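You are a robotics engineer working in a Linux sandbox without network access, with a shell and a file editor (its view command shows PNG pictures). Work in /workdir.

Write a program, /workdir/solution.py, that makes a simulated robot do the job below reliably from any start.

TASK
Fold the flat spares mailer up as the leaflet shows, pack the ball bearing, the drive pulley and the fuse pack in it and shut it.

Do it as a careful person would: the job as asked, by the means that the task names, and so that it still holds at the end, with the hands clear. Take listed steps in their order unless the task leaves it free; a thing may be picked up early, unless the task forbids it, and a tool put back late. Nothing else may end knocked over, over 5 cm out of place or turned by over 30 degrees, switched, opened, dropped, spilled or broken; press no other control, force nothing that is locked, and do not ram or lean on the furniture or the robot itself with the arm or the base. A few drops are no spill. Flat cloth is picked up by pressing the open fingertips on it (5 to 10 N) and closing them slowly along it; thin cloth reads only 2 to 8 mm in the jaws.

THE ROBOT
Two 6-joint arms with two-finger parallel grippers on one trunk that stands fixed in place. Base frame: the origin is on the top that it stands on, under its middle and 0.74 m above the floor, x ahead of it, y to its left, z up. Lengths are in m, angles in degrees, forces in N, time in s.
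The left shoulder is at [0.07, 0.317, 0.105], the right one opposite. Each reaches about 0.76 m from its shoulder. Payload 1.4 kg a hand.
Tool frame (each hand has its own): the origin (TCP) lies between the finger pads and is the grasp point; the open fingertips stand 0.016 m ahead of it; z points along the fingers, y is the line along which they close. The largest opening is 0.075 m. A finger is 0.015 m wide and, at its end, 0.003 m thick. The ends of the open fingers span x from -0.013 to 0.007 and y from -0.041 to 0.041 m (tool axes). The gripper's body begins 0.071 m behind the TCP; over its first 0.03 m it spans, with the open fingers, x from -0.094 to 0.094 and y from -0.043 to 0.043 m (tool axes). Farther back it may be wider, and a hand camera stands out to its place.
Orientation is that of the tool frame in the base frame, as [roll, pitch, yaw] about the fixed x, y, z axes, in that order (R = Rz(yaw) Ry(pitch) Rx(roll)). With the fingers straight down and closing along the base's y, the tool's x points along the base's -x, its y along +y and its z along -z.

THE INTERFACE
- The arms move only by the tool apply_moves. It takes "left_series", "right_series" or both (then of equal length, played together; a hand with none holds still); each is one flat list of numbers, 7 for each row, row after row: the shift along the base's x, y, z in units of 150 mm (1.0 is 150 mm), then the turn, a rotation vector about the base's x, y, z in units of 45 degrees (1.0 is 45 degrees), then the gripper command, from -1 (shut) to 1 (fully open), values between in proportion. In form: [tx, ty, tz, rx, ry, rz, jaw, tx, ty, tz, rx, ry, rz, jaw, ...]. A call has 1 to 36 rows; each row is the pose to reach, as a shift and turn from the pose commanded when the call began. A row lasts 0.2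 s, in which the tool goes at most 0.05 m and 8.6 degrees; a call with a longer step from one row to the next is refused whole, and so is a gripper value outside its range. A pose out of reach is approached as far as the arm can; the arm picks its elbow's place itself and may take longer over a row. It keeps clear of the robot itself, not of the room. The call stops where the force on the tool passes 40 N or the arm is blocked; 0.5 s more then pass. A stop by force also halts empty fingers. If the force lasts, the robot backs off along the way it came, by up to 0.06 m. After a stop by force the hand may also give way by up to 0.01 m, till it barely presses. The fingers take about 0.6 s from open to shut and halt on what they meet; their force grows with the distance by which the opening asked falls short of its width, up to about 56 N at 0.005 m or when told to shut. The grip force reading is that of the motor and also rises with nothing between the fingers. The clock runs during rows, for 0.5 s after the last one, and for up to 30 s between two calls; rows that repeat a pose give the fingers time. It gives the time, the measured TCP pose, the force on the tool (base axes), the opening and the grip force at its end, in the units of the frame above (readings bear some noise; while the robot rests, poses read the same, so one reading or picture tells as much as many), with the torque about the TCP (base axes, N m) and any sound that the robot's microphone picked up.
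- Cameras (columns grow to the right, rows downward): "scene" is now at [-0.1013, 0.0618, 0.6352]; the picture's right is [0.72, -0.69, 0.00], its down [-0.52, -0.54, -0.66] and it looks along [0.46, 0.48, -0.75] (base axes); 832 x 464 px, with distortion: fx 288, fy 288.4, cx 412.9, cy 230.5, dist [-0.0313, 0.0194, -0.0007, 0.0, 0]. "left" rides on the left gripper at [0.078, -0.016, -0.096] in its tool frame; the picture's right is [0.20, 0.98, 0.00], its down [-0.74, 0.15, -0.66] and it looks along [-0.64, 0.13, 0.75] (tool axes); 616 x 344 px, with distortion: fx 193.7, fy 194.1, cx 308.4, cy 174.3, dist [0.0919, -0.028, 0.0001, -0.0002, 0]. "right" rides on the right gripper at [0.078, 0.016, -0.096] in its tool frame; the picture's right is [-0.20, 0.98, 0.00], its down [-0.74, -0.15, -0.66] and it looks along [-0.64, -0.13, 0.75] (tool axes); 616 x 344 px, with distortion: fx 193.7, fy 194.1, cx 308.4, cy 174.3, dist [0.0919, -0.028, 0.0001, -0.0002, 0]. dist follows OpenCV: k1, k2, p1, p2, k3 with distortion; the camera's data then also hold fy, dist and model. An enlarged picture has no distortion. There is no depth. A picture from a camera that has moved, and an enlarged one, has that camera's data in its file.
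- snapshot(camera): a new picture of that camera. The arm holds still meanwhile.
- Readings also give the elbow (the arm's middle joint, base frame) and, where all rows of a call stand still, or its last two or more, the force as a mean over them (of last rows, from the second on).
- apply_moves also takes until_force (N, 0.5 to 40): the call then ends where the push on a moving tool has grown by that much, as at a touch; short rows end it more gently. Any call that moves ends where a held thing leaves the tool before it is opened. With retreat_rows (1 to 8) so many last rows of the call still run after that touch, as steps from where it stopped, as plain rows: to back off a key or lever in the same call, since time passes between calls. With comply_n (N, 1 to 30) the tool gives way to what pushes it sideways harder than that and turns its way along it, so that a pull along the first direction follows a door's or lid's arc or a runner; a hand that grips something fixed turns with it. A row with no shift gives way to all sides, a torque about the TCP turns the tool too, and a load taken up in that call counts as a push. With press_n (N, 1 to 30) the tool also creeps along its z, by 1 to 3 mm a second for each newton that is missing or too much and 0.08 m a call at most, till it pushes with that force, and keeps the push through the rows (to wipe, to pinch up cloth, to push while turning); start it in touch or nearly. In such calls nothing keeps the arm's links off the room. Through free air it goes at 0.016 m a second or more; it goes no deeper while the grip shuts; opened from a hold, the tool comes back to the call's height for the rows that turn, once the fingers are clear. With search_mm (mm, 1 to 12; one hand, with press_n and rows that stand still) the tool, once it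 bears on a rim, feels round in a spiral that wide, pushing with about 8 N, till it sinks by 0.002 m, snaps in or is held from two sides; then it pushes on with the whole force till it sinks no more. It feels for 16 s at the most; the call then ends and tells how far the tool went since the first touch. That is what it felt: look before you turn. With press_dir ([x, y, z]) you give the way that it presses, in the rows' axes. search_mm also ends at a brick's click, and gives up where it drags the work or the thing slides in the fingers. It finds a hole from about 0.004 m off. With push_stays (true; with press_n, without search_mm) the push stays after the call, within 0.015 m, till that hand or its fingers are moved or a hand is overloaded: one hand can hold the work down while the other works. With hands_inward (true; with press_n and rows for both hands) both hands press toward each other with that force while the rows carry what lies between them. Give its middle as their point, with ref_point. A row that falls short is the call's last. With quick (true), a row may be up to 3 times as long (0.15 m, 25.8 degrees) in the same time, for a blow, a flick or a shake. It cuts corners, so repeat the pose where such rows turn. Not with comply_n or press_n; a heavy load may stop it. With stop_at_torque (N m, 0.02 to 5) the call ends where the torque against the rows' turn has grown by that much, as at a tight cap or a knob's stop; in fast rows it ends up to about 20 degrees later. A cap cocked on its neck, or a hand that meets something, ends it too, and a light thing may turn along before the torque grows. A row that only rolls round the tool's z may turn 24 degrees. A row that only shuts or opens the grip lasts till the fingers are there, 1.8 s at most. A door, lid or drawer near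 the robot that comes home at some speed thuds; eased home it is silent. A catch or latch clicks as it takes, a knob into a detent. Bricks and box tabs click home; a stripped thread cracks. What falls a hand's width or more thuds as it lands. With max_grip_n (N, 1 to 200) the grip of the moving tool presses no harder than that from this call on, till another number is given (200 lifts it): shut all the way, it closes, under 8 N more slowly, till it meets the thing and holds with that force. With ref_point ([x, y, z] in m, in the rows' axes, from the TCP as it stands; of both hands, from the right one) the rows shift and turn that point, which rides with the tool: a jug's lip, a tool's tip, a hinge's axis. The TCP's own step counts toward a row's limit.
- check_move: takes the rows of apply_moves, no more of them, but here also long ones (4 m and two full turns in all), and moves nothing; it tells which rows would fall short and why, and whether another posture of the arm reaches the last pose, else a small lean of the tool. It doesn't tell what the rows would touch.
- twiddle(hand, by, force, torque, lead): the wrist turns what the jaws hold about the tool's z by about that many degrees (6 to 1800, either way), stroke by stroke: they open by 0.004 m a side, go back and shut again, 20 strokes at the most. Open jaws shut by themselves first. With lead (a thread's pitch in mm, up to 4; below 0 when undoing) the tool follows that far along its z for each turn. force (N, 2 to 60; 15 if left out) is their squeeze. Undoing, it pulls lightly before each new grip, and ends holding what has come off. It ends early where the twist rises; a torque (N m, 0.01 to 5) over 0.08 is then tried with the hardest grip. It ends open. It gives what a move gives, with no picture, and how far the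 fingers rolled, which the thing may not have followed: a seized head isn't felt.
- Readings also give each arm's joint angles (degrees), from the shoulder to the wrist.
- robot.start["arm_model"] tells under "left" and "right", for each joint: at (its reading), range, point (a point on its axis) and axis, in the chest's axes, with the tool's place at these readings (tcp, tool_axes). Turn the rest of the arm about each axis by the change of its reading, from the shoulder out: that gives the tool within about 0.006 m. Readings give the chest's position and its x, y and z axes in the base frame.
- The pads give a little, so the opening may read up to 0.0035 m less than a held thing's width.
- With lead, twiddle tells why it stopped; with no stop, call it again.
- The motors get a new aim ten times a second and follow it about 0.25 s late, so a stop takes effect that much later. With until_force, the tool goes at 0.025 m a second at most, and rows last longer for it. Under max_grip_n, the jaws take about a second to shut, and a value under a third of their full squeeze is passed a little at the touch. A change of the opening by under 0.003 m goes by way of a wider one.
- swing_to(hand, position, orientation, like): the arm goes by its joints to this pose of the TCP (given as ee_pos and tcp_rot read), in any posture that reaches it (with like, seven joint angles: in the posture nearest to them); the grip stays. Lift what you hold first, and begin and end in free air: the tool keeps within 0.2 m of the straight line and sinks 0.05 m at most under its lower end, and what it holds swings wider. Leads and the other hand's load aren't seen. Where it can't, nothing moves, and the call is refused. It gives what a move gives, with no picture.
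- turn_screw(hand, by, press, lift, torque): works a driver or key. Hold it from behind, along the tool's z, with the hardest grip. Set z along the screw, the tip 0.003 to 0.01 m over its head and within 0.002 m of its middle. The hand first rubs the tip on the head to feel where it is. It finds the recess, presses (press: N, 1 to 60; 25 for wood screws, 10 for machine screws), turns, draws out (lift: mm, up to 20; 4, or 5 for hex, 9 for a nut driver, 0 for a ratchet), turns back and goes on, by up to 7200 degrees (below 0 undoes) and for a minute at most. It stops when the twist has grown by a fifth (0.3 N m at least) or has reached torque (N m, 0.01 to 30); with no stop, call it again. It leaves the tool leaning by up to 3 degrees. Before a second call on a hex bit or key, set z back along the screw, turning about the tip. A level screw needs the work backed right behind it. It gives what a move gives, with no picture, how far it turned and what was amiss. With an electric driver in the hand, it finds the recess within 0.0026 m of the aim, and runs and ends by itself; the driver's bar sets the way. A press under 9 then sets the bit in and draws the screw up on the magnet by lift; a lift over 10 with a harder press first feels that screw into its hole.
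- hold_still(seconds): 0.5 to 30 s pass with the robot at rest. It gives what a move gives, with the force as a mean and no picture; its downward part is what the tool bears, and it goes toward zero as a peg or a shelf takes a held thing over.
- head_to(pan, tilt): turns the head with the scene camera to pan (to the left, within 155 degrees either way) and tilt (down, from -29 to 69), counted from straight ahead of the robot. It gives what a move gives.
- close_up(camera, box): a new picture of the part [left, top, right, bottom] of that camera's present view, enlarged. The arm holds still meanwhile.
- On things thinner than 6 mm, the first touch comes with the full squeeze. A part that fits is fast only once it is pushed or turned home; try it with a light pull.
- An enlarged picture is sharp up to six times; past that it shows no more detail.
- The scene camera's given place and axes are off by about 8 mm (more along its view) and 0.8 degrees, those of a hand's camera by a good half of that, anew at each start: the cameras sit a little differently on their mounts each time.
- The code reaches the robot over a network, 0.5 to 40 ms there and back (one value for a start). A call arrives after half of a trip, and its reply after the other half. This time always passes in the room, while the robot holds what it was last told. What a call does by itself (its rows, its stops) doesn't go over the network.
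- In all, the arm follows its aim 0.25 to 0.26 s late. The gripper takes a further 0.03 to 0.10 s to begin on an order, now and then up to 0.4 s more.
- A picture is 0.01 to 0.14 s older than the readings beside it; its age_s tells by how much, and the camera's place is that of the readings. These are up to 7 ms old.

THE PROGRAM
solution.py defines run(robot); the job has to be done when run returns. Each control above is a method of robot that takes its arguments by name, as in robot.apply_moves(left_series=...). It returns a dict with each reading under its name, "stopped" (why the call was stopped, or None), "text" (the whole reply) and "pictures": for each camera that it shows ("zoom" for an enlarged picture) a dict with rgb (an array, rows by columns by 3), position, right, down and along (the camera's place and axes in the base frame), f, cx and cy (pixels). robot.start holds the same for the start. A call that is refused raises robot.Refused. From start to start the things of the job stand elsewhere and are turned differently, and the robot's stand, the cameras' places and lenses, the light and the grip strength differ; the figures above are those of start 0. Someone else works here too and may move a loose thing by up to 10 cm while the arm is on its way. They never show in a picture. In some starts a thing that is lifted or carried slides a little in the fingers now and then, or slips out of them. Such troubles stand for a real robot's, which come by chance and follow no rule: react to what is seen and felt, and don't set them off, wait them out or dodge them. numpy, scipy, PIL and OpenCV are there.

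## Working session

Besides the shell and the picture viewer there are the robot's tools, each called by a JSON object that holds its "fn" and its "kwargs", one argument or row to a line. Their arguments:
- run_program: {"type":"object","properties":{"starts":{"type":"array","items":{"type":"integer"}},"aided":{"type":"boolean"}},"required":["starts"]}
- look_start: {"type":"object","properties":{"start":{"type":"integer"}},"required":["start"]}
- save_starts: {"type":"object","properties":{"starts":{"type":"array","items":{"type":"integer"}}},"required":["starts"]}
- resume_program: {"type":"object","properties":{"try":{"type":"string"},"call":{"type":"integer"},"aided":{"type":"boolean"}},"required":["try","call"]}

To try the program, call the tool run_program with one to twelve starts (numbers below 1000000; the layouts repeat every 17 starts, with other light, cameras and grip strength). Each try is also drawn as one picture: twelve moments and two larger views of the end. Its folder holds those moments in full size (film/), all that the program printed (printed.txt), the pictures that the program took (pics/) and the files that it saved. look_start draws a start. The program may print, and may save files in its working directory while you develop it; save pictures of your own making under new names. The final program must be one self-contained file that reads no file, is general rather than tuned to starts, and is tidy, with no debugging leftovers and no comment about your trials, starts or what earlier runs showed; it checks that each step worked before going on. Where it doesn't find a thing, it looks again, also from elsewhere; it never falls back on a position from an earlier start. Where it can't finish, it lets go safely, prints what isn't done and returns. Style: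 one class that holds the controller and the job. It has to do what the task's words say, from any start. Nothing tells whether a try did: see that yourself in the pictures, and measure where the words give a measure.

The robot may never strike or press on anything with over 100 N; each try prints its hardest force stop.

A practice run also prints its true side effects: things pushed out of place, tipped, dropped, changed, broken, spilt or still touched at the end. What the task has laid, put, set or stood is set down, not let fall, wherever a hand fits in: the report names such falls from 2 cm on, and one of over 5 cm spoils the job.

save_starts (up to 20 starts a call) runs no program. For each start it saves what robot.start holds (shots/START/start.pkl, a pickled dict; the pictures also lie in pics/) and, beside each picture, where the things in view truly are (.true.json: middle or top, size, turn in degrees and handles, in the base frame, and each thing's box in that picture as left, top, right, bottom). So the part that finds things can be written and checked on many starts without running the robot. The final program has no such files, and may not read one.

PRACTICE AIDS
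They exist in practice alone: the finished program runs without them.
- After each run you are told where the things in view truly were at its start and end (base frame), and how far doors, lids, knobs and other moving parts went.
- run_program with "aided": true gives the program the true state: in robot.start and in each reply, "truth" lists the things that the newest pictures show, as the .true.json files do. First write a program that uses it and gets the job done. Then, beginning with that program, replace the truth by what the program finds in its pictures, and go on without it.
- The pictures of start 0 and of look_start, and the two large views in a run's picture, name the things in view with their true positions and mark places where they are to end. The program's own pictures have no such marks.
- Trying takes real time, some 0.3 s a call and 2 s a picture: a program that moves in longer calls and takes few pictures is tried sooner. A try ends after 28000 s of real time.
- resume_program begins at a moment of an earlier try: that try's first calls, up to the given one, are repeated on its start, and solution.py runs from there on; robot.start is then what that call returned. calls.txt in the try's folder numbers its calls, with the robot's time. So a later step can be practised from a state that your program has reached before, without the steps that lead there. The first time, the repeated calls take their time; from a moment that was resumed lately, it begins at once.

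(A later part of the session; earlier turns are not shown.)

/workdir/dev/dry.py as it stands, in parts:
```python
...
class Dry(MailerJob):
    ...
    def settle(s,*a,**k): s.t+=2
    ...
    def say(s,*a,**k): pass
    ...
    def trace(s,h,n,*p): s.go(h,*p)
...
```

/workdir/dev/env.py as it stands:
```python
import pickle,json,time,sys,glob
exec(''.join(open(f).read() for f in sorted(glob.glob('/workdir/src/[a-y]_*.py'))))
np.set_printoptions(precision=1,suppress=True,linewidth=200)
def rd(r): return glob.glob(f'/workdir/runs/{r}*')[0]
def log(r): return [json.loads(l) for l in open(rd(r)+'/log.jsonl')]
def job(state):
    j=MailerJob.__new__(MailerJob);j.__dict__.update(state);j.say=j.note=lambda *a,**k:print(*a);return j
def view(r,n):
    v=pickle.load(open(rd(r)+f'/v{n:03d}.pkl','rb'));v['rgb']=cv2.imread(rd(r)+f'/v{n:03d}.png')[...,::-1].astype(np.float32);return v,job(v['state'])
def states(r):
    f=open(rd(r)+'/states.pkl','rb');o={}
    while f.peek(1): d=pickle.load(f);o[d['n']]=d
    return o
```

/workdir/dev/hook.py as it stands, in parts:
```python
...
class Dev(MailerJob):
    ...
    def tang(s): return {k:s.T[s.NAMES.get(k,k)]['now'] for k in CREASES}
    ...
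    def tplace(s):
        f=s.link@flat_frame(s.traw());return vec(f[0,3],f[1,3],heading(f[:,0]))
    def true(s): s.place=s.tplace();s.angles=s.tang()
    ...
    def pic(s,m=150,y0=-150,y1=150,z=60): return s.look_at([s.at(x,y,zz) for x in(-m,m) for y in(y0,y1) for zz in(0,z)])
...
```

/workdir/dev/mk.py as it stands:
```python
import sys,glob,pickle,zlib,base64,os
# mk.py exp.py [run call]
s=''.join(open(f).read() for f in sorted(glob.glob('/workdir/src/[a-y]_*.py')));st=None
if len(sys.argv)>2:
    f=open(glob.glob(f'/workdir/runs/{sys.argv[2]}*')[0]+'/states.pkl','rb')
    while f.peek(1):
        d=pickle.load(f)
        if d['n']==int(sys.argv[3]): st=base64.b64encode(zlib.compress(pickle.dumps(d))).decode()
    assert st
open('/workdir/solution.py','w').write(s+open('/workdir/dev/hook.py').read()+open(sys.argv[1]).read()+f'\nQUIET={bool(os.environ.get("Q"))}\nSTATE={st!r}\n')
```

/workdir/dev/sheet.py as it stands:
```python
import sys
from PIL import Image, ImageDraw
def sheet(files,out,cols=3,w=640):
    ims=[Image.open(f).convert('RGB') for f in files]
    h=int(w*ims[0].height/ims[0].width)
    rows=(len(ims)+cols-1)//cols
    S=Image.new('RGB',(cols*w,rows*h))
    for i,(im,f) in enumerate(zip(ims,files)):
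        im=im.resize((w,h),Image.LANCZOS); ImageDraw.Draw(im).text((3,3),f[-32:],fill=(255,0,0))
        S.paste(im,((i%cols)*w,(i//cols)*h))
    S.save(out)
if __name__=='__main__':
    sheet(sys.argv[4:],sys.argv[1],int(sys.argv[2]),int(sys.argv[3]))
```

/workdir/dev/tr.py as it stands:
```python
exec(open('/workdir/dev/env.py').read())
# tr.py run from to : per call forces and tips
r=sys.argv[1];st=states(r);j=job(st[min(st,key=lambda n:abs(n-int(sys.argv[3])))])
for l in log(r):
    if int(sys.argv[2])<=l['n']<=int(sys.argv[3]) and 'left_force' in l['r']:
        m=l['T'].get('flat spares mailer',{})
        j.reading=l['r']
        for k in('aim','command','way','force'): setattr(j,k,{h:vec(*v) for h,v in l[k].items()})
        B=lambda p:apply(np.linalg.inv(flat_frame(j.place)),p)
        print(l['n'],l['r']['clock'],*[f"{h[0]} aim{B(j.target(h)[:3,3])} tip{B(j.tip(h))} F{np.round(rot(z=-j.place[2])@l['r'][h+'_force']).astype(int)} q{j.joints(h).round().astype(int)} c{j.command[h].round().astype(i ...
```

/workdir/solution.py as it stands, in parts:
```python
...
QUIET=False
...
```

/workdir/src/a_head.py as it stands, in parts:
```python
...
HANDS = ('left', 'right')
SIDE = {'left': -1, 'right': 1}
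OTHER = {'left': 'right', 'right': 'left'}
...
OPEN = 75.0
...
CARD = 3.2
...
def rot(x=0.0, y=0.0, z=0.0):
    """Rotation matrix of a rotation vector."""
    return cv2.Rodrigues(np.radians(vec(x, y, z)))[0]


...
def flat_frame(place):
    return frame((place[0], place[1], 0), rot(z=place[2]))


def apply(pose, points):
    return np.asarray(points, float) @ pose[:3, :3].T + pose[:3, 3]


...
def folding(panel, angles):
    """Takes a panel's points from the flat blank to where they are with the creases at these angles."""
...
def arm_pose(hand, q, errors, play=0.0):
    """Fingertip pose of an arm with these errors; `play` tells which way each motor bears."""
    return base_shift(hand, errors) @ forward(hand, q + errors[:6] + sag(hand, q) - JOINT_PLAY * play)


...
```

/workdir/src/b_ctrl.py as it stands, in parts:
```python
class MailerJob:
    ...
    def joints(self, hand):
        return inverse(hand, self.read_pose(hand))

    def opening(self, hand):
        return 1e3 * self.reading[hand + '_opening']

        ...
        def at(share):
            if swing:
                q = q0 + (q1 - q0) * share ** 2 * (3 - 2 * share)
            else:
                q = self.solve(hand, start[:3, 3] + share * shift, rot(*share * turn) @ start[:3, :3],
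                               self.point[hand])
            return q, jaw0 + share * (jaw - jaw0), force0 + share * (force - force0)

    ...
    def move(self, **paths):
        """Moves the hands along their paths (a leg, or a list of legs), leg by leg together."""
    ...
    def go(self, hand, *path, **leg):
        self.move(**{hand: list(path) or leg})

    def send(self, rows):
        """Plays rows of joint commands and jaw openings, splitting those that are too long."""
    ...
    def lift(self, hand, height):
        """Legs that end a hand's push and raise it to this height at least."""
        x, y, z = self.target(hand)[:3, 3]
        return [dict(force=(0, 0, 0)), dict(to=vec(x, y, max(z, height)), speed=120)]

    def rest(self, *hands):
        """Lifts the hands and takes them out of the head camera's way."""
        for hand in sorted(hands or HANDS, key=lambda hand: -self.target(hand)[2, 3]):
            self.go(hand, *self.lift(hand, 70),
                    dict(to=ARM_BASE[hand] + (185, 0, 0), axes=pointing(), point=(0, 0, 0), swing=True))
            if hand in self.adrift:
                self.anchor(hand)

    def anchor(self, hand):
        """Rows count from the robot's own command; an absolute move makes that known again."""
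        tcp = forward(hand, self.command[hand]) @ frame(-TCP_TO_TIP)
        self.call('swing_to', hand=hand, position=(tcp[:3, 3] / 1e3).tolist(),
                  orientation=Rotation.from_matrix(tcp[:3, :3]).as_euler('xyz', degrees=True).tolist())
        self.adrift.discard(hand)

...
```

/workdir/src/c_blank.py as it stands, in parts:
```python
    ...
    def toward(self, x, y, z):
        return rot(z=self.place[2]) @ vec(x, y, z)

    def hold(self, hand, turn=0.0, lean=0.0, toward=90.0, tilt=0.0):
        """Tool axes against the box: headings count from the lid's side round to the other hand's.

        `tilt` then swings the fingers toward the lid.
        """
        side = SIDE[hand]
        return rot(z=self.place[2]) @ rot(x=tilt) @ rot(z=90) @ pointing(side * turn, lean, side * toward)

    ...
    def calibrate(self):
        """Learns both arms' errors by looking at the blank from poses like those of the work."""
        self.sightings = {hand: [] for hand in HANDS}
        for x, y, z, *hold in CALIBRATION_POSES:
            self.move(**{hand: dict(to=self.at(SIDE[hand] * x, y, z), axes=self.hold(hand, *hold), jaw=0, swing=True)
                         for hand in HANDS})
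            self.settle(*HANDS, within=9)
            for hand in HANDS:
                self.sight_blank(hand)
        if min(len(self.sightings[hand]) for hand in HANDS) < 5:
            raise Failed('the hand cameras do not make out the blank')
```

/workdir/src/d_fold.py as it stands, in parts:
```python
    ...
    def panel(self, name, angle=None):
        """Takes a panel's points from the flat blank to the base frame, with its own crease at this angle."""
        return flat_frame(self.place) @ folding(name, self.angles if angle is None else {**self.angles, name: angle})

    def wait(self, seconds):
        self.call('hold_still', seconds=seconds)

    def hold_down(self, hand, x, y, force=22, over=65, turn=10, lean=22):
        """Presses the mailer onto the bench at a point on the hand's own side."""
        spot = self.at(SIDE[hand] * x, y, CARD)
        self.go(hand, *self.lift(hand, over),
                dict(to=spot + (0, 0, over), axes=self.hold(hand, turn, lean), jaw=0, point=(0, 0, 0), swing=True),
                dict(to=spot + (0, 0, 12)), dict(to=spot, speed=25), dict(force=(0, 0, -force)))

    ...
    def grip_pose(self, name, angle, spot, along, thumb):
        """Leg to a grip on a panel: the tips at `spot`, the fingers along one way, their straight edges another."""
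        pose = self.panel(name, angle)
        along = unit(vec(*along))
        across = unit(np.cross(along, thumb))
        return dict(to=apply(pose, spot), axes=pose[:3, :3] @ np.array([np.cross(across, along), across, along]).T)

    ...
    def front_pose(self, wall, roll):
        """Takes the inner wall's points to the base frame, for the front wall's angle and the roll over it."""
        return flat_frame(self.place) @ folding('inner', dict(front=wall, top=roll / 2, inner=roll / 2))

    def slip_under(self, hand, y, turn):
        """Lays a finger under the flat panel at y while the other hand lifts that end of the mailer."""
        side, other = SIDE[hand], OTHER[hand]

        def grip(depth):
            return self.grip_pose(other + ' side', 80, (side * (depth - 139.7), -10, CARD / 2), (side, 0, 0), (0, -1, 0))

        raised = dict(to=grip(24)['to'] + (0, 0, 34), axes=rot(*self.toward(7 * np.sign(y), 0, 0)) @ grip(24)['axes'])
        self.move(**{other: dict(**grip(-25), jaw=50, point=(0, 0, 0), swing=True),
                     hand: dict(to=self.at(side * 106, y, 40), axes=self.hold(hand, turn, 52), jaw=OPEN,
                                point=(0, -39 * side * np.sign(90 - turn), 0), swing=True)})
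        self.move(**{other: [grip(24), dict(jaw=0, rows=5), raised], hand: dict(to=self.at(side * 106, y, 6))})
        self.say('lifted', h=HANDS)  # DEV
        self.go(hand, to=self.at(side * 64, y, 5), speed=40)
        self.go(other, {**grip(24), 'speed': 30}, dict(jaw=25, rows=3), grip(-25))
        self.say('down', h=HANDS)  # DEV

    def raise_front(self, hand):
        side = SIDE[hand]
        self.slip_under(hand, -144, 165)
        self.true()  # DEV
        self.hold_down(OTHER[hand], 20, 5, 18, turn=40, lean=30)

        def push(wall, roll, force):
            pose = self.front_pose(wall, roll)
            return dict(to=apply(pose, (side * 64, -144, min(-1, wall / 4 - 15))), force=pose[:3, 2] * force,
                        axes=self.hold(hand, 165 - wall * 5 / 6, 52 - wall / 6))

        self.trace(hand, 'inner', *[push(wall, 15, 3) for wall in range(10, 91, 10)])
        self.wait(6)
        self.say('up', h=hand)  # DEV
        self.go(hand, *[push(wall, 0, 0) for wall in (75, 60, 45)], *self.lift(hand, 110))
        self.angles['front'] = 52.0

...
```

{"fn": "resume_program", "kwargs": {
  "try": "044_start4",
  "call": 221,
  "aided": true
}}

```text
start 4: the program ran to its end; ended at 558 s after 12 calls; force stops 0; side effects: none; picture: runs/045_start4/film.png
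truly, at the start (base frame, m): flat spares mailer middle [0.258, 0.089, 0.002], turned -12.0 degrees; ball bearing middle [0.223, 0.487, 0.009], turned 112.0 degrees; flat spares mailer inside top [0.258, 0.09, 0.003], turned -12.0 degrees; drive pulley middle [0.384, -0.153, 0.009], turned -179.0 degrees; fuse pack middle [0.193, 0.609, 0.009], turned 1.0 degrees; flat spares mailer right lid wing middle [0.398, 0.248, 0.002], turned to 0.0 degrees (shut 90.0, open 0.0); flat spares mailer lid flap middle [0.312, 0.348, 0.002], turned to 0.0 degrees (shut 90.0, open 0.0); flat spares mailer lid middle [0.295, 0.266, 0.002], turned to -0.0 degrees (shut 90.0, open 0.0); flat spares mailer right back ear middle [0.39, 0.156, 0.002], turned to 0.0 degrees (shut 90.0, open 0.0); flat spares mailer back wall middle [0.277, 0.18, 0.002], turned to -0.0 degrees (shut 90.0, open 0.0); flat spares mailer left lid wing middle [0.193, 0.29, 0.002], turned to 0.0 degrees (shut 90.0, open 0.0); flat spares mailer right side middle [0.371, 0.065, 0.002], turned to 0.0 degrees (shut 90.0, open 0.0); flat spares mailer left back ear middle [0.164, 0.203, 0.002], turned to 0.0 degrees (shut 90.0, open 0.0); flat spares mailer right front ear middle [0.352, -0.028, 0.002], turned to -0.0 degrees (shut 90.0, open 0.0); flat spares mailer inner wall middle [0.228, -0.056, 0.002], turned to 0.0 degrees (shut 90.0, open 0.0); flat spares mailer left side middle [0.145, 0.112, 0.002], turned to 0.0 degrees (shut 90.0, open 0.0)
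truly, at the end (base frame, m): flat spares mailer middle [0.277, 0.046, 0.002], turned -88.0 degrees; flat spares mailer inside top [0.278, 0.046, 0.003], turned -88.0 degrees; drive pulley middle [0.39, -0.168, 0.009], turned -171.0 degrees; fuse pack middle [0.193, 0.609, 0.009], turned 1.0 degrees; flat spares mailer left back ear middle [0.342, 0.119, 0.031], turned to 85.5 degrees (shut 90.0, open 0.0); flat spares mailer right front ear middle [0.212, -0.023, 0.03], turned to 86.9 degrees (shut 90.0, open 0.0); flat spares mailer left side middle [0.273, 0.142, 0.025], turned to 77.9 degrees (shut 90.0, open 0.0); flat spares mailer inner wall middle [0.2, 0.043, 0.055], turned to 73.9 degrees (shut 90.0, open 0.0); flat spares mailer back wall middle [0.37, 0.049, 0.002], turned to 0.0 degrees (shut 90.0, open 0.0); flat spares mailer wall top middle [0.179, 0.042, 0.044], turned to 31.3 degrees (shut 90.0, open 0.0); flat spares mailer front wall middle [0.193, 0.043, 0.021], turned to 53.2 degrees (shut 90.0, open 0.0); flat spares mailer right side middle [0.28, -0.049, 0.025], turned to 81.0 degrees (shut 90.0, open 0.0); flat spares mailer left front ear middle [0.207, 0.111, 0.031], turned to 86.7 degrees (shut 90.0, open 0.0); flat spares mailer right back ear middle [0.351, -0.021, 0.029], turned to 77.6 degrees (shut 90.0, open 0.0); flat spares mailer lid middle [0.458, 0.053, 0.002], turned to -0.1 degrees (shut 90.0, open 0.0); flat spares mailer left lid wing middle [0.457, 0.158, 0.002], turned to 1.0 degrees (shut 90.0, open 0.0)
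truly, parts that move: flat spares mailer right lid wing turns from 90 (shut) to 0 (open) degrees: 0 at the start, 0 to 0.2 on the way, 0.2 at the end; flat spares mailer lid flap turns from 90 (shut) to 0 (open) degrees: 0 at the start, 0 to 0 on the way, 0 at the end; flat spares mailer lid turns from 90 (shut) to 0 (open) degrees: -0 at the start, -0.2 to 0.5 on the way, -0.1 at the end; flat spares mailer right back ear turns from 90 (shut) to 0 (open) degrees: 0 at the start, 0 to 77.6 on the way, 77.6 at the end; flat spares mailer back wall turns from 90 (shut) to 0 (open) degrees: -0 at the start, -0 to 4 on the way, 0 at the end; flat spares mailer left lid wing turns from 90 (shut) to 0 (open) degrees: 0 at the start, 0 to 1 on the way, 1 at the end; flat spares mailer right side turns from 90 (shut) to 0 (open) degrees: 0 at the start, 0 to 87.7 on the way, 81 at the end; flat spares mailer left back ear turns from 90 (shut) to 0 (open) degrees: 0 at the start, 0 to 88.2 on the way, 85.5 at the end
[232] 49,-66.0,6.4 o8 g44 F-3,5,-1 91/57/122/90/88/88 ;222 49,-66.2,6.4 o8 g44 F-4,4,-2 91/58/122/90/88/88 ;223 50,-63.7,7.0 o14 g4 F-2,4,-3 90/51/122/90/88/88 ;224 51,-63.7,26.0 o14 g4 F-0,0,-6 90/49/122/90/88/88 ;225 51,-67.7,25.0 o8 g42 F-1,1,1 91/57/122/90/88/88 ;226 51,-67.7,25.1 o8 g42 F-1,1,1 91/58/122/90/88/88 ;227 52,-63.5,25.5 o14 g3 F1,-2,-4 90/50/121/90/88/88 ;228 52,-61.3,27.1 o23 g2 F-0,1,-2 89/44/113/90/87/87 ;229 53,-56.1,28.1 o40 g0 F-1,-0,-2 87/38/97/89/86/86 ;230 48,-61.4,69.7 o40 g0 F-1,-1,-3 54/31/74/87/79/81 ;231 51,-62.7,69.9 o0 g46 F-1,-0,-3 53/31/74/87/78/81 ;232 | 277,46,2,-88,0 fw=53 iw=74 lbe=86 llw=1 ls=78 rfe=87 rs=81 wt=31
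[232] free | 277,46,2,-88,0
[233] | 277,46,2,-88,0
[233] end t= 557.7 | 277,46,2,-88,0
```

```bash
cd /workdir
python3 - <<'E'
exec(open('/workdir/dev/env.py').read())
for r in('039','040'):
  print(r,' '.join('/'.join(f"{l['T'][k]['now']:.0f}" for k in('front wall','wall top','inner wall','left front ear','right front ear','left side','right side')) for l in log(r)))
E
```

```text
039 80/2/2/89/90/78/80 90/3/3/90/90/78/80 94/12/10/110/117/77/79 95/24/14/118/126/76/79 95/29/14/115/124/76/78 94/44/14/108/110/76/78 91/61/14/109/104/80/82 91/74/14/112/106/86/86 91/77/14/111/105/88/87 89/81/12/107/102/88/88 91/83/10/106/102/89/89 91/84/11/104/102/90/89 91/86/10/103/102/90/90 86/87/5/96/98/88/88
040 81/3/2/89/90/78/80 91/5/4/91/91/78/80 91/5/4/91/91/78/80 91/5/4/91/91/78/80 91/5/4/91/91/78/80 90/5/4/91/91/78/80 92/7/6/98/100/77/80 94/13/11/108/114/77/79 95/23/13/116/125/76/79 96/28/14/118/128/75/78 96/28/13/117/127/75/78 96/28/13/116/127/74/78 96/28/13/115/126/74/78 96/29/12/114/125/74/77 96/30/11/114/125/73/77 96/31/10/113/123/73/77 96/32/10/111/122/73/77 96/32/10/110/121/73/77 96/32/10/110/121/73/77
```

```bash
cd /workdir; cut -c1-700 runs/039_start4/say.txt | tail -3; python3 - <<'E'
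exec(open('/workdir/dev/env.py').read())
for r in('041',):
  print(r,' '.join('/'.join(f"{l['T'][k]['now']:.0f}" for k in('front wall','wall top','inner wall','left front ear','right front ear','left side')) for l in log(r)[::2]))
E
```

```text
[208] 46,-157.7,-8.5 F5,-5,-3 90/3/3 ; 46,-154.5,-12.1 F5,-8,-4 94/12/10 ; 45,-155.9,-12.5 F4,-6,-1 95/24/14 ; 45,-154.4,-14.1 F4,-8,5 95/29/14 ; 44,-149.0,-12.3 F4,-6,4 94/44/14 ; 44,-143.5,-7.8 F-1,-3,7 91/61/14 ; 44,-140.5,-1.8 F0,-0,6 91/74/14 ; 44,-140.1,-0.1 F-0,2,10 91/77/14 ; 43,-138.7,0.3 F1,4,15 89/81/12 ; 40,-134.1,0.6 F3,3,17 91/83/10 ; 33,-129.9,1.1 F2,1,18 91/84/11 ; 29,-126.3,1.2 F3,0,17 91/86/10 ; | 279,47,2,-88,0 fw=86 iw=5 lfe=96 ls=88 rfe=98 rs=88 wt=87
[208] FAILED stopped in row 1 (left hand): the force on the tool passed its limit at 40 N (the readings are from after the stop); the commanded pose is now the mea l:[-19.1 -1.4 6.4] F[0 1 2] o0 r:[26. -64.1 53.8] F[2 0 4] o10 | 279,47,2,-88,0
[208] end t= 520.2 | 279,47,2,-88,0
041 52/1/1/89/90/78 90/4/4/91/90/78 95/15/13/114/123/77 96/15/13/116/126/76 96/15/11/116/126/75 97/18/12/118/131/73 97/18/12/119/131/72 100/22/12/128/142/70 103/24/12/136/146/68 105/40/12/141/148/66 106/40/12/141/147/65 108/53/11/148/148/63 108/54/11/150/150/63 109/54/11/150/150/63 109/68/9/159/159/62 87/123/9/163/164/62 70/136/8/156/156/62 69/129/5/152/153/62 93/124/6/167/167/62
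```

```bash
cd /workdir; python3 - <<'E'
p='/workdir/src/d_fold.py';s=open(p).read()
a=s.index("    def raise_front(");
s=s[:a]+'''    def raise_front(self, hand, most=72):
        """Raises the front wall on one finger, then pinches the inner wall and breaks its crease."""
        side = SIDE[hand]
        self.hold_down(OTHER[hand], 38, 15, 20, turn=90, lean=38)

        def push(wall):
            pose = self.front_pose(wall, 12)
            return dict(to=apply(pose, (side * 64, -144, min(-1, wall / 4 - 15))), force=3 * pose[:3, 2],
                        axes=self.hold(hand, 165 - wall * 5 / 6, 52 - wall / 6))

        def grip(wall, roll, force=0, depth=26):
            self.angles.update(front=wall, top=min(12, roll / 2))
            leg = self.grip_pose('inner', roll - self.angles['top'], (side * 60, depth - 168.4, CARD / 2),
                                 (-0.7 * side, 1, 0), (side, 0, 0))
            return dict(leg, force=-force * self.panel('front')[:3, 2])

        self.go(hand, *[push(wall) for wall in range(10, 81, 10)],
                dict(grip(85, 0), point=(0, 0, 0), jaw=10), dict(jaw=0, rows=4))
        self.say('pinched', h=hand)  # DEV
        self.go(hand, *[grip(85 - roll / 2, roll, min(5, roll / 10)) for roll in np.linspace(0, most, 6)[1:]])
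        self.wait(3)
        self.say('over', h=hand)  # DEV
        self.go(hand, grip(48, most / 2), dict(jaw=25, rows=3), grip(48, most / 2, depth=-15))
        self.say('free', h=hand)  # DEV

    def roll_front(self, hand):
        """Sweeps the inner wall over the ears with the far finger and squeezes its tabs home."""
        def fingers(near, far, z, push=0, press=0):
            return dict(to=self.at(SIDE[hand] * 50, (near + far) / 2, z), jaw=far - near, speed=40,
                        axes=self.hold(hand, 90, 33), force=self.toward(0, push, -press))

        self.go(hand, *self.lift(hand, 105), dict(fingers(-134, -130, 105), swing=True), fingers(-134, -130, 68))
        self.trace(hand, 'base', fingers(-102, -98, 80, 2), fingers(-80, -64, 78, 2, 2), fingers(-81, -44, 68, 2, 6),
                   fingers(-80, -38, 54, 0, 10), fingers(-78, -37, 42, 0, 10), fingers(-73, -37, 28, 0, 8),
                   fingers(-72, -40, 12, 0, 4), fingers(-71, -49, 10), fingers(-66, -66, 10), dict(rows=5))
        self.say('squeezed', h=hand)  # DEV


'''
open(p,'w').write(s)
E
cat > dev/x.py <<'E'
def main(s):
    s.WATCH=('front','top','inner','right front ear','left side')
    s.true();s.raise_front('right');s.SWEEP=[dict(front=90,top=r,inner=60) for r in range(0,110,15)];s.roll_front('right')
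E
python3 dev/dry.py dev/x.py 038 180 && python3 dev/mk.py dev/x.py 038 180
```

```text
raise_front {'r':[60,-76,75]} rf:inner=1
raise_front {'r':[60,-111,102]} rf:inner=0
roll_front {'r':[50,-132,68]} lb:inner=3
trace {'r':[50,-66,10]} lb:inner=3 rf:inner=0 rf:front=1 rf:top=1 rf:rfe=1
dry time 29
```

```bash
cd /workdir; python3 - <<'E'
p='/workdir/src/d_fold.py';s=open(p).read()
s=s.replace("over=65, turn=10, lean=22):","over=65, hold=(10, 22)):").replace("axes=self.hold(hand, turn, lean), jaw=0","axes=self.hold(hand, *hold), jaw=0")
s=s.replace("38, 15, 20, turn=90, lean=38)","40, 18, 20, hold=(90, 35, 90, -12))")
open(p,'w').write(s)
E
python3 dev/dry.py dev/x.py 038 180 && python3 dev/mk.py dev/x.py 038 180
```

```text
raise_front {'r':[60,-76,75]} rf:inner=1
raise_front {'r':[60,-111,102]} rf:inner=0
trace {'r':[50,-66,10]} rf:inner=0 rf:front=1 rf:top=1 rf:rfe=1
dry time 29
```

{"fn": "resume_program", "kwargs": {
  "try": "038_start4",
  "call": 180,
  "aided": true
}}

```text
start 4: the program ran to its end; ended at 508 s after 16 calls; force stops 0; side effects: kit box is still touched; kit box front is still touched; kit box roll is still touched; kit box inner is still touched; picture: runs/046_start4/film.png
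truly, at the start (base frame, m): flat spares mailer middle [0.258, 0.089, 0.002], turned -12.0 degrees; ball bearing middle [0.223, 0.487, 0.009], turned 112.0 degrees; flat spares mailer inside top [0.258, 0.09, 0.003], turned -12.0 degrees; drive pulley middle [0.384, -0.153, 0.009], turned -179.0 degrees; fuse pack middle [0.193, 0.609, 0.009], turned 1.0 degrees; flat spares mailer right lid wing middle [0.398, 0.248, 0.002], turned to 0.0 degrees (shut 90.0, open 0.0); flat spares mailer lid flap middle [0.312, 0.348, 0.002], turned to 0.0 degrees (shut 90.0, open 0.0); flat spares mailer lid middle [0.295, 0.266, 0.002], turned to -0.0 degrees (shut 90.0, open 0.0); flat spares mailer right back ear middle [0.39, 0.156, 0.002], turned to 0.0 degrees (shut 90.0, open 0.0); flat spares mailer back wall middle [0.277, 0.18, 0.002], turned to -0.0 degrees (shut 90.0, open 0.0); flat spares mailer left lid wing middle [0.193, 0.29, 0.002], turned to 0.0 degrees (shut 90.0, open 0.0); flat spares mailer right side middle [0.371, 0.065, 0.002], turned to 0.0 degrees (shut 90.0, open 0.0); flat spares mailer left back ear middle [0.164, 0.203, 0.002], turned to 0.0 degrees (shut 90.0, open 0.0); flat spares mailer right front ear middle [0.352, -0.028, 0.002], turned to -0.0 degrees (shut 90.0, open 0.0); flat spares mailer inner wall middle [0.228, -0.056, 0.002], turned to 0.0 degrees (shut 90.0, open 0.0); flat spares mailer left side middle [0.145, 0.112, 0.002], turned to 0.0 degrees (shut 90.0, open 0.0)
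truly, at the end (base frame, m): flat spares mailer middle [0.279, 0.048, 0.001], turned -88.0 degrees; ball bearing middle [0.223, 0.487, 0.009], turned 112.0 degrees; flat spares mailer inside top [0.28, 0.048, 0.003], turned -88.0 degrees; drive pulley middle [0.39, -0.168, 0.009], turned -171.0 degrees; fuse pack middle [0.193, 0.609, 0.009], turned 1.0 degrees; flat spares mailer right front ear middle [0.216, -0.019, 0.028], turned to 90.3 degrees (shut 90.0, open 0.0); flat spares mailer left side middle [0.275, 0.141, 0.026], turned to 85.1 degrees (shut 90.0, open 0.0); flat spares mailer left back ear middle [0.342, 0.117, 0.028], turned to 88.2 degrees (shut 90.0, open 0.0); flat spares mailer wall top middle [0.211, 0.045, 0.053], turned to 9.9 degrees (shut 90.0, open 0.0); flat spares mailer inner wall middle [0.228, 0.045, 0.039], turned to 125.3 degrees (shut 90.0, open 0.0); flat spares mailer front wall middle [0.21, 0.045, 0.026], turned to 90.5 degrees (shut 90.0, open 0.0); flat spares mailer left front ear middle [0.21, 0.109, 0.028], turned to 90.3 degrees (shut 90.0, open 0.0); flat spares mailer right side middle [0.282, -0.046, 0.026], turned to 85.1 degrees (shut 90.0, open 0.0); flat spares mailer back wall middle [0.372, 0.051, 0.002], turned to 0.2 degrees (shut 90.0, open 0.0); flat spares mailer right back ear middle [0.353, -0.017, 0.028], turned to 77.6 degrees (shut 90.0, open 0.0); flat spares mailer lid middle [0.46, 0.055, 0.002], turned to -0.1 degrees (shut 90.0, open 0.0)
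truly, parts that move: flat spares mailer right lid wing turns from 90 (shut) to 0 (open) degrees: 0 at the start, 0 to 0.1 on the way, 0.1 at the end; flat spares mailer lid flap turns from 90 (shut) to 0 (open) degrees: 0 at the start, 0 to 0 on the way, 0 at the end; flat spares mailer lid turns from 90 (shut) to 0 (open) degrees: -0 at the start, -0.2 to -0 on the way, -0.1 at the end; flat spares mailer right back ear turns from 90 (shut) to 0 (open) degrees: 0 at the start, 0 to 77.6 on the way, 77.6 at the end; flat spares mailer back wall turns from 90 (shut) to 0 (open) degrees: -0 at the start, -0 to 0.4 on the way, 0.2 at the end; flat spares mailer left lid wing turns from 90 (shut) to 0 (open) degrees: 0 at the start, 0 to 0.3 on the way, 0.3 at the end; flat spares mailer right side turns from 90 (shut) to 0 (open) degrees: 0 at the start, 0 to 85.1 on the way, 85.1 at the end; flat spares mailer left back ear turns from 90 (shut) to 0 (open) degrees: 0 at the start, 0 to 88.3 on the way, 88.2 at the end
[182] pinched r:[58.1 -82.2 73.5] F[-3 3 1] o2 | 279,47,1,-88,0 fw=81 iw=2 rs=80 wt=3
[184] over r:[59.2 -96. 59.1] F[0 -4 1] o2 | 278,47,1,-88,0 fw=48 iw=61 wt=12
[185] free r:[57.9 -107.9 103.5] F[0 2 -4] o24 | 278,47,1,-88,0 fw=44 iw=32 wt=2
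[196] 50,-93.5,79.8 o4 g0 F4,-6,-3 65/3/38/90/78 ;187 49,-64.8,78.4 o16 g0 F4,-6,-2 90/4/41/90/78 ;188 48,-57.7,65.8 o37 g0 F-1,-2,6 92/12/66/99/77 ;189 48,-58.7,59.8 o44 g0 F-1,-2,16 92/12/77/102/78 ;190 48,-57.0,54.3 o41 g0 F3,-2,21 92/12/82/99/80 ;191 49,-55.3,50.2 o36 g0 F6,-5,26 92/12/87/99/81 ;192 48,-54.0,46.5 o33 g9 F11,-2,32 91/9/94/97/81 ;193 48,-57.4,47.9 o25 g17 F11,-2,23 91/4/102/95/82 ;194 48,-66.1,47.5 o9 g60 F12,-2,25 90/10/123/90/85 ;195 48,-66.3,47.5 o8 g60 F11,-1,25 90/10/125/90/85 ;196 | 279,48,1,-88,0 fw=90 iw=125 lfe=90 ls=85 rs=85 wt=10
[196] squeezed r:[46.7 -67.2 47.5] F[11 -1 25] o8 | 279,48,1,-88,0
[196] end t= 507.8 | 279,48,1,-88,0
```

```bash
cd /workdir
cat > dev/x.py <<'E'
def main(s):
    s.WATCH=('front','top','inner','left side')
    s.true()
    s.go(L,*s.lift(L,70),dict(to=s.at(-45,-64,66),axes=s.hold(L,0,15),jaw=0,swing=True));s.anchor(L);s.settle(L)
    s.go(L,to=s.at(-45,-64,54),speed=20);s.say(h=HANDS)
    s.trace(L,'base',*[dict(to=s.at(-45,-64,52),force=(0,0,-f),rows=5) for f in(8,14,20,25,30)],dict(rows=15))
    s.trace('right','base',dict(jaw=12,rows=5),dict(jaw=0,rows=5),dict(jaw=14,rows=5),dict(jaw=0,rows=5))
E
python3 dev/dry.py dev/x.py 044 221 ; python3 - <<'E'
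s=open('/workdir/dev/x.py').read().replace("    s.true()\n","    s.true();s.go('right',to=s.at(50,-65.7,10),jaw=0,force=(0,0,0),rows=4)\n")
open('/workdir/dev/x.py','w').write(s)
E
python3 dev/mk.py dev/x.py 044 221
```

```text
main {'l':[-45,-64,66]} rf:front=0 rf:top=0 rf:inner=1
main {'l':[-45,-64,54]} rf:front=0 rf:top=0 rf:inner=1 lf:top=1 lf:inner=1
trace {'l':[-45,-64,52]} lf:top=1 lf:inner=1 rf:front=0 rf:top=0 rf:inner=1 lf:lfe=3
trace {'r':[50,-64,6]} lf:top=1 lf:inner=1 lf:lfe=3 rf:front=0 rf:top=0 rf:inner=0 rf:rfe=1
dry time 21
```

{"fn": "resume_program", "kwargs": {
  "try": "044_start4",
  "call": 221,
  "aided": true
}}

```text
start 4: the program ran to its end; ended at 582 s after 17 calls; force stops 0; side effects: kit box front is still touched; kit box roll is still touched; kit box inner is still touched; picture: runs/047_start4/film.png
truly, at the start (base frame, m): flat spares mailer middle [0.258, 0.089, 0.002], turned -12.0 degrees; ball bearing middle [0.223, 0.487, 0.009], turned 112.0 degrees; flat spares mailer inside top [0.258, 0.09, 0.003], turned -12.0 degrees; drive pulley middle [0.384, -0.153, 0.009], turned -179.0 degrees; fuse pack middle [0.193, 0.609, 0.009], turned 1.0 degrees; flat spares mailer right lid wing middle [0.398, 0.248, 0.002], turned to 0.0 degrees (shut 90.0, open 0.0); flat spares mailer lid flap middle [0.312, 0.348, 0.002], turned to 0.0 degrees (shut 90.0, open 0.0); flat spares mailer lid middle [0.295, 0.266, 0.002], turned to -0.0 degrees (shut 90.0, open 0.0); flat spares mailer right back ear middle [0.39, 0.156, 0.002], turned to 0.0 degrees (shut 90.0, open 0.0); flat spares mailer back wall middle [0.277, 0.18, 0.002], turned to -0.0 degrees (shut 90.0, open 0.0); flat spares mailer left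 lid wing middle [0.193, 0.29, 0.002], turned to 0.0 degrees (shut 90.0, open 0.0); flat spares mailer right side middle [0.371, 0.065, 0.002], turned to 0.0 degrees (shut 90.0, open 0.0); flat spares mailer left back ear middle [0.164, 0.203, 0.002], turned to 0.0 degrees (shut 90.0, open 0.0); flat spares mailer right front ear middle [0.352, -0.028, 0.002], turned to -0.0 degrees (shut 90.0, open 0.0); flat spares mailer inner wall middle [0.228, -0.056, 0.002], turned to 0.0 degrees (shut 90.0, open 0.0); flat spares mailer left side middle [0.145, 0.112, 0.002], turned to 0.0 degrees (shut 90.0, open 0.0)
truly, at the end (base frame, m): flat spares mailer middle [0.277, 0.043, 0.002], turned -88.0 degrees; ball bearing middle [0.223, 0.487, 0.009], turned 112.0 degrees; flat spares mailer right front ear middle [0.214, -0.022, 0.026], turned to 89.8 degrees (shut 90.0, open 0.0); flat spares mailer left front ear middle [0.208, 0.103, 0.026], turned to 89.8 degrees (shut 90.0, open 0.0); flat spares mailer wall top middle [0.212, 0.041, 0.05], turned to 86.5 degrees (shut 90.0, open 0.0); flat spares mailer front wall middle [0.208, 0.04, 0.026], turned to 90.3 degrees (shut 90.0, open 0.0); flat spares mailer inner wall middle [0.214, 0.041, 0.026], turned to 94.1 degrees (shut 90.0, open 0.0); flat spares mailer right side middle [0.281, -0.048, 0.026], turned to 89.1 degrees (shut 90.0, open 0.0); flat spares mailer left side middle [0.273, 0.135, 0.026], turned to 89.1 degrees (shut 90.0, open 0.0); flat spares mailer left back ear middle [0.341, 0.111, 0.026], turned to 88.2 degrees (shut 90.0, open 0.0); flat spares mailer right back ear middle [0.351, -0.019, 0.026], turned to 77.7 degrees (shut 90.0, open 0.0); flat spares mailer back wall middle [0.37, 0.047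, 0.002], turned to -0.1 degrees (shut 90.0, open 0.0); flat spares mailer lid middle [0.458, 0.051, 0.002], turned to -0.2 degrees (shut 90.0, open 0.0); flat spares mailer right lid wing middle [0.465, -0.054, 0.002], turned to 0.2 degrees (shut 90.0, open 0.0); flat spares mailer left lid wing middle [0.456, 0.156, 0.002], turned to 0.5 degrees (shut 90.0, open 0.0); flat spares mailer lid flap middle [0.541, 0.055, 0.001], turned to 0.0 degrees (shut 90.0, open 0.0)
truly, parts that move: flat spares mailer right lid wing turns from 90 (shut) to 0 (open) degrees: 0 at the start, 0 to 0.2 on the way, 0.2 at the end; flat spares mailer lid flap turns from 90 (shut) to 0 (open) degrees: 0 at the start, 0 to 0 on the way, 0 at the end; flat spares mailer lid turns from 90 (shut) to 0 (open) degrees: -0 at the start, -0.2 to -0 on the way, -0.2 at the end; flat spares mailer right back ear turns from 90 (shut) to 0 (open) degrees: 0 at the start, 0 to 77.7 on the way, 77.7 at the end; flat spares mailer back wall turns from 90 (shut) to 0 (open) degrees: -0 at the start, -0.4 to 0.3 on the way, -0.1 at the end; flat spares mailer left lid wing turns from 90 (shut) to 0 (open) degrees: 0 at the start, 0 to 0.5 on the way, 0.5 at the end; flat spares mailer right side turns from 90 (shut) to 0 (open) degrees: 0 at the start, 0 to 89.1 on the way, 89.1 at the end; flat spares mailer left back ear turns from 90 (shut) to 0 (open) degrees: 0 at the start, 0 to 88.2 on the way, 88.2 at the end
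[228] l:[-42.5 -63.2 57.6] F[1 0 5] o0 r:[51.6 -68.3 9.4] F[1 1 -4] o9 | 278,43,4,-87,1 wt=59
[234] -44,-62.4,56.0 o0 g42 F0,1,11 90/60/120/88 ;229 -44,-62.9,56.3 o0 g42 F1,-0,18 90/60/120/88 ;230 -45,-65.0,53.5 o0 g42 F2,-2,21 90/60/119/88 ;231 -45,-66.1,53.1 o0 g41 F3,-1,27 90/60/119/88 ;232 -45,-66.9,53.2 o0 g42 F3,-1,31 90/61/119/88 ;233 -45,-67.0,53.2 o0 g42 F4,0,31 90/62/118/88 ;234 | 278,42,3,-87,1 iw=118 wt=62
  >>237 heard: click, click
[238] 50,-66.1,9.0 o12 g0 F1,-0,-4 90/69/109/88 ;235 50,-66.5,9.1 o8 g42 F0,-1,-1 90/72/108/89 ;236 50,-66.6,9.3 o20 g0 F1,0,-3 90/86/94/89 ;237 50,-66.7,9.4 o9 g23 F-0,0,-0 90/86/94/89 ;238 | 277,43,2,-88,0 iw=94 ls=89 rs=89 wt=86
[238] end t= 582.3 | 277,43,2,-88,0
```

```bash
cd /workdir
python3 - <<'E'
exec(open('/workdir/dev/env.py').read())
STATE=None;QUIET=1;exec(open('/workdir/dev/hook.py').read())
for n,st in states('032').items():
    s=Dev.__new__(Dev);s.__dict__.update(st)
    try: a=s.tang()
    except: continue
    for k,v in a.items():
        if 'ear' in k and v>120:
            h=k.split()[0];P=np.linalg.inv(flat_frame(s.tplace())@folding(k,a))@arm_pose(h,s.joints(h),s.errors[h])
            print(n,k,round(v),P[:3,3],P[:3,1],s.opening(h),s.reading[h+'_force'],s.reading[h+'_moment'])
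E
python3 - <<'E'
from PIL import Image
im=Image.open('/workdir/runs/038_start4/v194.png').crop((310,80,470,240)).resize((640,640),Image.LANCZOS);im.save('/workdir/view/a.png')
E
```

```text
129 right back ear 150 [116.3  94.9   1.2] [-0. -0.  1.] 1.9 [3.2, 4.0, -1.5] [-0.11, 0.02, -0.16]
134 right front ear 151 [117.6 -94.7   1.5] [ 0.  0. -1.] 1.9 [1.2, 0.8, 3.9] [-0.17, -0.08, 0.04]
142 left back ear 150 [-118.2   90.9    1.1] [-0. -0. -1.] 2.2 [2.6, -4.0, -0.2] [0.05, -0.14, 0.14]
147 left front ear 150 [-118.4  -96.4    0.6] [0. 0. 1.] 1.9 [3.3, -0.9, 2.2] [0.12, -0.03, -0.09]
```

```bash
cd /workdir; python3 - <<'E'
p='/workdir/src/d_fold.py';s=open(p).read()
a=s.index("    def slip_under(");b=s.index("    def raise_front(")
s=s[:a]+'''    def slip_under(self, hand, x, y, **finger):
        """Lays a finger under a flat panel at x, y while the other hand lifts that end of the mailer."""
        side, other = SIDE[hand], OTHER[hand]

        def grip(depth):
            return self.grip_pose(other + ' side', None, (side * (depth - 139.7), 10 * np.sign(y), CARD / 2),
                                  (side, 0, 0), (0, -1, 0))

        raised = dict(to=grip(24)['to'] + (0, 0, 34), axes=rot(*self.toward(7 * np.sign(y), 0, 0)) @ grip(24)['axes'])
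        self.move(**{other: dict(**grip(-25), jaw=50, point=(0, 0, 0), swing=True),
                     hand: dict(to=self.at(side * (x + 44), y, 40), swing=True, **finger)})
        self.move(**{other: [grip(24), dict(jaw=0, rows=5), raised], hand: dict(to=self.at(side * (x + 44), y, 6))})
        self.say('lifted', h=HANDS)  # DEV
        self.go(hand, to=self.at(side * x, y, 5), speed=40)
        self.go(other, {**grip(24), 'speed': 30}, dict(jaw=25, rows=3), grip(-25))
        self.say('down', h=HANDS)  # DEV

'''+s[b:]
s+='''    def fold_wing(self, hand):
        """Raises the lid by a finger under a wing, sweeps the wing round and squeezes it toward the lid."""
        side, first = SIDE[hand], self.angles['back']

        def carry(wall):
            pose = self.panel('back', wall)
            return dict(to=apply(pose, (side * (100 + wall / 5), 165, min(-3, wall / 4 - 22))), force=3 * pose[:3, 2],
                        axes=self.hold(hand, wall, 55), jaw=0)

        def sweep(angle):
            pose = folding(hand + ' wing', {'back': 90, 'lid': np.interp(angle, (0, 20, 80), (4, 11, 0)),
                                            hand + ' wing': angle})
            x, near, z = apply(pose, (side * 119, 162 + angle / 6, -2))
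            far = max(near, 73)
            return dict(to=self.at(x, (near + far) / 2, z), jaw=far - near, speed=40,
                        force=5.5 * self.toward(pose[0, 2], min(pose[1, 2], -0.5), 0))

        self.trace(hand, 'back', *[carry(wall) for wall in np.linspace(first, 90, 7)[1:]])
        self.trace(hand, hand + ' wing', *[sweep(angle) for angle in range(0, 136, 15)],
                   dict(to=self.at(side * 48, 63, 125), jaw=19, force=self.toward(0, -2, 0)))
        self.wait(10)
        self.say('over', h=hand)  # DEV
        self.go(hand, dict(to=self.at(side * 55, 50, 125), jaw=60, force=(0, 0, 0), speed=30),
                dict(to=self.at(side * 105, 60, 125), jaw=OPEN))
        self.say('free', h=hand)  # DEV


'''
open(p,'w').write(s.replace("# DEV\n\n\n    def","# DEV\n\n    def"))
E
cat > dev/x.py <<'E'
def main(s):
    s.WATCH=('back','lid','right wing')
    s.go(L,*s.lift(L,80));s.go('right',jaw=30,rows=3);s.rest();s.pic();s.true();s.say('released')
    s.slip_under('right',100,168,axes=s.hold('right',0,55),jaw=0);s.true()
    s.hold_down(L,20,0,22);s.say()
    s.fold_wing('right');s.rest('right');s.pic(y1=250);s.say()
E
python3 dev/dry.py dev/x.py 047 238 && python3 dev/mk.py dev/x.py 047 238
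```

```text
main {'l':[-45,-64,80]} lf:top=1 lf:inner=1 rf:front=1 rf:top=0 rf:inner=0 rf:rfe=1
main {'r':[50,-66,10]} rf:front=0 rf:top=1 rf:inner=0
rest {'l':[-256,-4,105]} rf:inner=1
rest {'r':[343,-33,105]} rf:inner=1
slip_under {'l':[-93,10,60],'r':[144,168,6]} lf:ls=1
slip_under {'l':[-95,10,75]} lf:ls=1
dry time 52
```

{"fn": "resume_program", "kwargs": {
  "try": "047_start4",
  "call": 238,
  "aided": true
}}

```text
start 4: the program ran to its end; ended at 649 s after 32 calls; force stops 0; side effects: kit box is still touched; picture: runs/048_start4/film.png
truly, at the start (base frame, m): flat spares mailer middle [0.258, 0.089, 0.002], turned -12.0 degrees; ball bearing middle [0.223, 0.487, 0.009], turned 112.0 degrees; flat spares mailer inside top [0.258, 0.09, 0.003], turned -12.0 degrees; drive pulley middle [0.384, -0.153, 0.009], turned -179.0 degrees; fuse pack middle [0.193, 0.609, 0.009], turned 1.0 degrees; flat spares mailer right lid wing middle [0.398, 0.248, 0.002], turned to 0.0 degrees (shut 90.0, open 0.0); flat spares mailer lid flap middle [0.312, 0.348, 0.002], turned to 0.0 degrees (shut 90.0, open 0.0); flat spares mailer lid middle [0.295, 0.266, 0.002], turned to -0.0 degrees (shut 90.0, open 0.0); flat spares mailer right back ear middle [0.39, 0.156, 0.002], turned to 0.0 degrees (shut 90.0, open 0.0); flat spares mailer back wall middle [0.277, 0.18, 0.002], turned to -0.0 degrees (shut 90.0, open 0.0); flat spares mailer left lid wing middle [0.193, 0.29, 0.002], turned to 0.0 degrees (shut 90.0, open 0.0); flat spares mailer right side middle [0.371, 0.065, 0.002], turned to 0.0 degrees (shut 90.0, open 0.0); flat spares mailer left back ear middle [0.164, 0.203, 0.002], turned to 0.0 degrees (shut 90.0, open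 0.0); flat spares mailer right front ear middle [0.352, -0.028, 0.002], turned to -0.0 degrees (shut 90.0, open 0.0); flat spares mailer inner wall middle [0.228, -0.056, 0.002], turned to 0.0 degrees (shut 90.0, open 0.0); flat spares mailer left side middle [0.145, 0.112, 0.002], turned to 0.0 degrees (shut 90.0, open 0.0)
truly, at the end (base frame, m): flat spares mailer middle [0.278, 0.044, 0.001], turned -85.0 degrees; flat spares mailer inside top [0.28, 0.045, 0.003], turned -85.0 degrees; drive pulley middle [0.39, -0.168, 0.009], turned -171.0 degrees; fuse pack middle [0.193, 0.609, 0.009], turned 1.0 degrees; flat spares mailer left side middle [0.27, 0.135, 0.026], turned to 91.5 degrees (shut 90.0, open 0.0); flat spares mailer inner wall middle [0.216, 0.039, 0.027], turned to 97.7 degrees (shut 90.0, open 0.0); flat spares mailer left front ear middle [0.207, 0.1, 0.025], turned to 89.6 degrees (shut 90.0, open 0.0); flat spares mailer front wall middle [0.209, 0.038, 0.026], turned to 89.5 degrees (shut 90.0, open 0.0); flat spares mailer left back ear middle [0.339, 0.114, 0.025], turned to 88.3 degrees (shut 90.0, open 0.0); flat spares mailer wall top middle [0.213, 0.038, 0.05], turned to 81.3 degrees (shut 90.0, open 0.0); flat spares mailer back wall middle [0.371, 0.053, 0.007], turned to 12.5 degrees (shut 90.0, open 0.0); flat spares mailer right front ear middle [0.219, -0.024, 0.026], turned to 89.9 degrees (shut 90.0, open 0.0); flat spares mailer right back ear middle [0.352, -0.014, 0.026], turned to 86.2 degrees (shut 90.0, open 0.0); flat spares mailer right side middle [0.287, -0.047, 0.026], turned to 88.7 degrees (shut 90.0, open 0.0); flat spares mailer lid middle [0.451, 0.061, 0.04], turned to 13.7 degrees (shut 90.0, open 0.0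); flat spares mailer left lid wing middle [0.444, 0.165, 0.041], turned to 0.5 degrees (shut 90.0, open 0.0)
truly, parts that move: flat spares mailer right lid wing turns from 90 (shut) to 0 (open) degrees: 0 at the start, 0 to 23 on the way, 10.2 at the end; flat spares mailer lid flap turns from 90 (shut) to 0 (open) degrees: 0 at the start, 0 to 0 on the way, 0 at the end; flat spares mailer lid turns from 90 (shut) to 0 (open) degrees: -0 at the start, -0.2 to 46.4 on the way, 13.7 at the end; flat spares mailer right back ear turns from 90 (shut) to 0 (open) degrees: 0 at the start, 0 to 86.2 on the way, 86.2 at the end; flat spares mailer back wall turns from 90 (shut) to 0 (open) degrees: -0 at the start, -1 to 51.5 on the way, 12.5 at the end; flat spares mailer left lid wing turns from 90 (shut) to 0 (open) degrees: 0 at the start, 0 to 0.5 on the way, 0.5 at the end; flat spares mailer right side turns from 90 (shut) to 0 (open) degrees: 0 at the start, 0 to 89.1 on the way, 88.7 at the end; flat spares mailer left back ear turns from 90 (shut) to 0 (open) degrees: 0 at the start, 0 to 88.4 on the way, 88.3 at the end
[244] released | 277,43,2,-88,0 fw=89 lfe=90 wt=85
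[246] lifted l:[-93.1 7.6 57.2] F[-1 0 -4] o2 r:[142.8 168.4 9.4] F[1 0 3] o0 | 277,45,32,-88,6 bw=-1
[248] down l:[-90.8 11.8 74.2] F[0 -1 -4] o25 r:[101.6 168.7 3.2] F[1 5 0] o0 | 280,44,8,-85,4 bw=1 ls=92 l=1 rlw=2
[249] | 280,45,1,-84,0 bw=7 l=3 rlw=4
[255] 114,156.9,-6.3 o0 g46 F3,-12,-2 12/5/6 ;250 116,155.6,2.6 o0 g46 F1,10,-3 19/12/9 ;251 120,147.2,20.9 o0 g46 F2,11,-3 22/30/14 ;252 123,138.2,32.8 o0 g46 F3,11,-4 26/46/14 ;253 122,148.1,26.0 o0 g45 F2,12,-2 52/25/23 ;254 120,82.9,89.5 o0 g46 F0,6,1 12/14/10 ;255 | 279,44,1,-85,0 bw=12 iw=98 l=14 rbe=86 rlw=10 wt=81
[266] 138,87.3,88.5 o4 g0 F-0,7,-0 12/14/10 ;256 135,77.6,97.4 o16 g0 F2,7,2 12/14/10 ;257 131,78.1,103.2 o25 g0 F1,7,2 12/14/10 ;258 123,82.4,109.9 o30 g0 F1,7,2 12/14/10 ;259 116,84.8,112.0 o33 g0 F1,2,-2 12/14/10 ;260 107,90.7,120.5 o35 g0 F1,-1,-3 12/14/10 ;261 98,92.5,126.6 o36 g0 F1,2,-3 12/14/10 ;262 89,93.3,133.8 o36 g0 F1,-4,-2 12/14/10 ;263 83,95.2,137.6 o34 g0 F3,-6,-1 12/14/10 ;264 78,98.3,137.9 o30 g0 F3,-6,-2 12/14/10 ;265 70,107.5,136.2 o18 g0 F4,-5,-2 12/14/10 ;266 | 279,44,1,-85,0
[267] over r:[46.4 49.8 123.8] F[2 -5 -1] o18 | 279,44,1,-85,0
[268] free r:[104.5 62.7 126.] F[-1 -7 -2] o75 | 278,44,1,-85,0
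[270] | 278,44,1,-85,0
[270] end t= 649.0 | 278,44,1,-85,0
```

```bash
cd /workdir
python3 dev/sheet.py view/a.png 2 600 runs/048_start4/v244.png runs/048_start4/v270.png; python3 dev/tr.py 048 249 255 right | cut -c1-140; grep -n "rbe" runs/032_start4/say.txt | cut -c1-150
```

```text
249 611.5 r aim[109.1 159.4   5. ] tip[110.8 159.7   2.5] F[ 1  5 -2] q[14 46 84 37 53 20] c[14 45 84 36 53 20]
250 612.7 r aim[103.2 166.7   9. ] tip[109.3 160.6  11.7] F[  3 -12  -2] q[15 48 76 46 54  3] c[16 48 74 46 58  1]
251 613.8 r aim[106.2 159.6  36.9] tip[111.7 154.8  30.2] F[ 1 10 -3] q[ 15  44  77  49  54 -11] c[ 16  41  77  50  57 -12]
252 615.0 r aim[109.1 145.   61.5] tip[115.2 138.7  48.2] F[ 2 11 -3] q[ 16  37  81  51  53 -24] c[ 17  35  81  53  55 -26]
253 616.1 r aim[112.1 123.9  80.7] tip[120.5 119.4  59.6] F[ 3 11 -4] q[ 17  30  88  51  51 -38] c[ 18  27  88  53  55 -39]
254 617.2 r aim[115.   98.3  93.1] tip[120.8  99.7  78.6] F[ 2 12 -2] q[ 18  21  96  49  51 -51] c[ 19  18  97  51  54 -52]
255 618.4 r aim[118.   73.7  97.5] tip[120.   62.4  90.4] F[0 6 1] q[ 20  12 106  49  52 -64] c[ 20  10 107  49  53 -66]
6:[100] over r:[70.5 -0.4 24.1] F[6 0 6] o75 | 264,40,2,-87,0 rbe=-3 rfe=-3 rs=136
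7:[103] [245.7 39. -86.7] | 264,40,2,-87,0 rbe=-1 rfe=-1 rs=80
15:[127] pinched r:[95.4 95.2 28.2] F[2 -1 3] o2 | 263,40,2,-87,0 ls=76 rbe=12 rs=66
16:[129] over r:[88.3 40.7 30.3] F[-4 3 -2] o2 | 264,40,2,-86,0 rbe=150 rs=65
17:[130] done | 264,40,2,-86,0 rbe=86 rs=66
```

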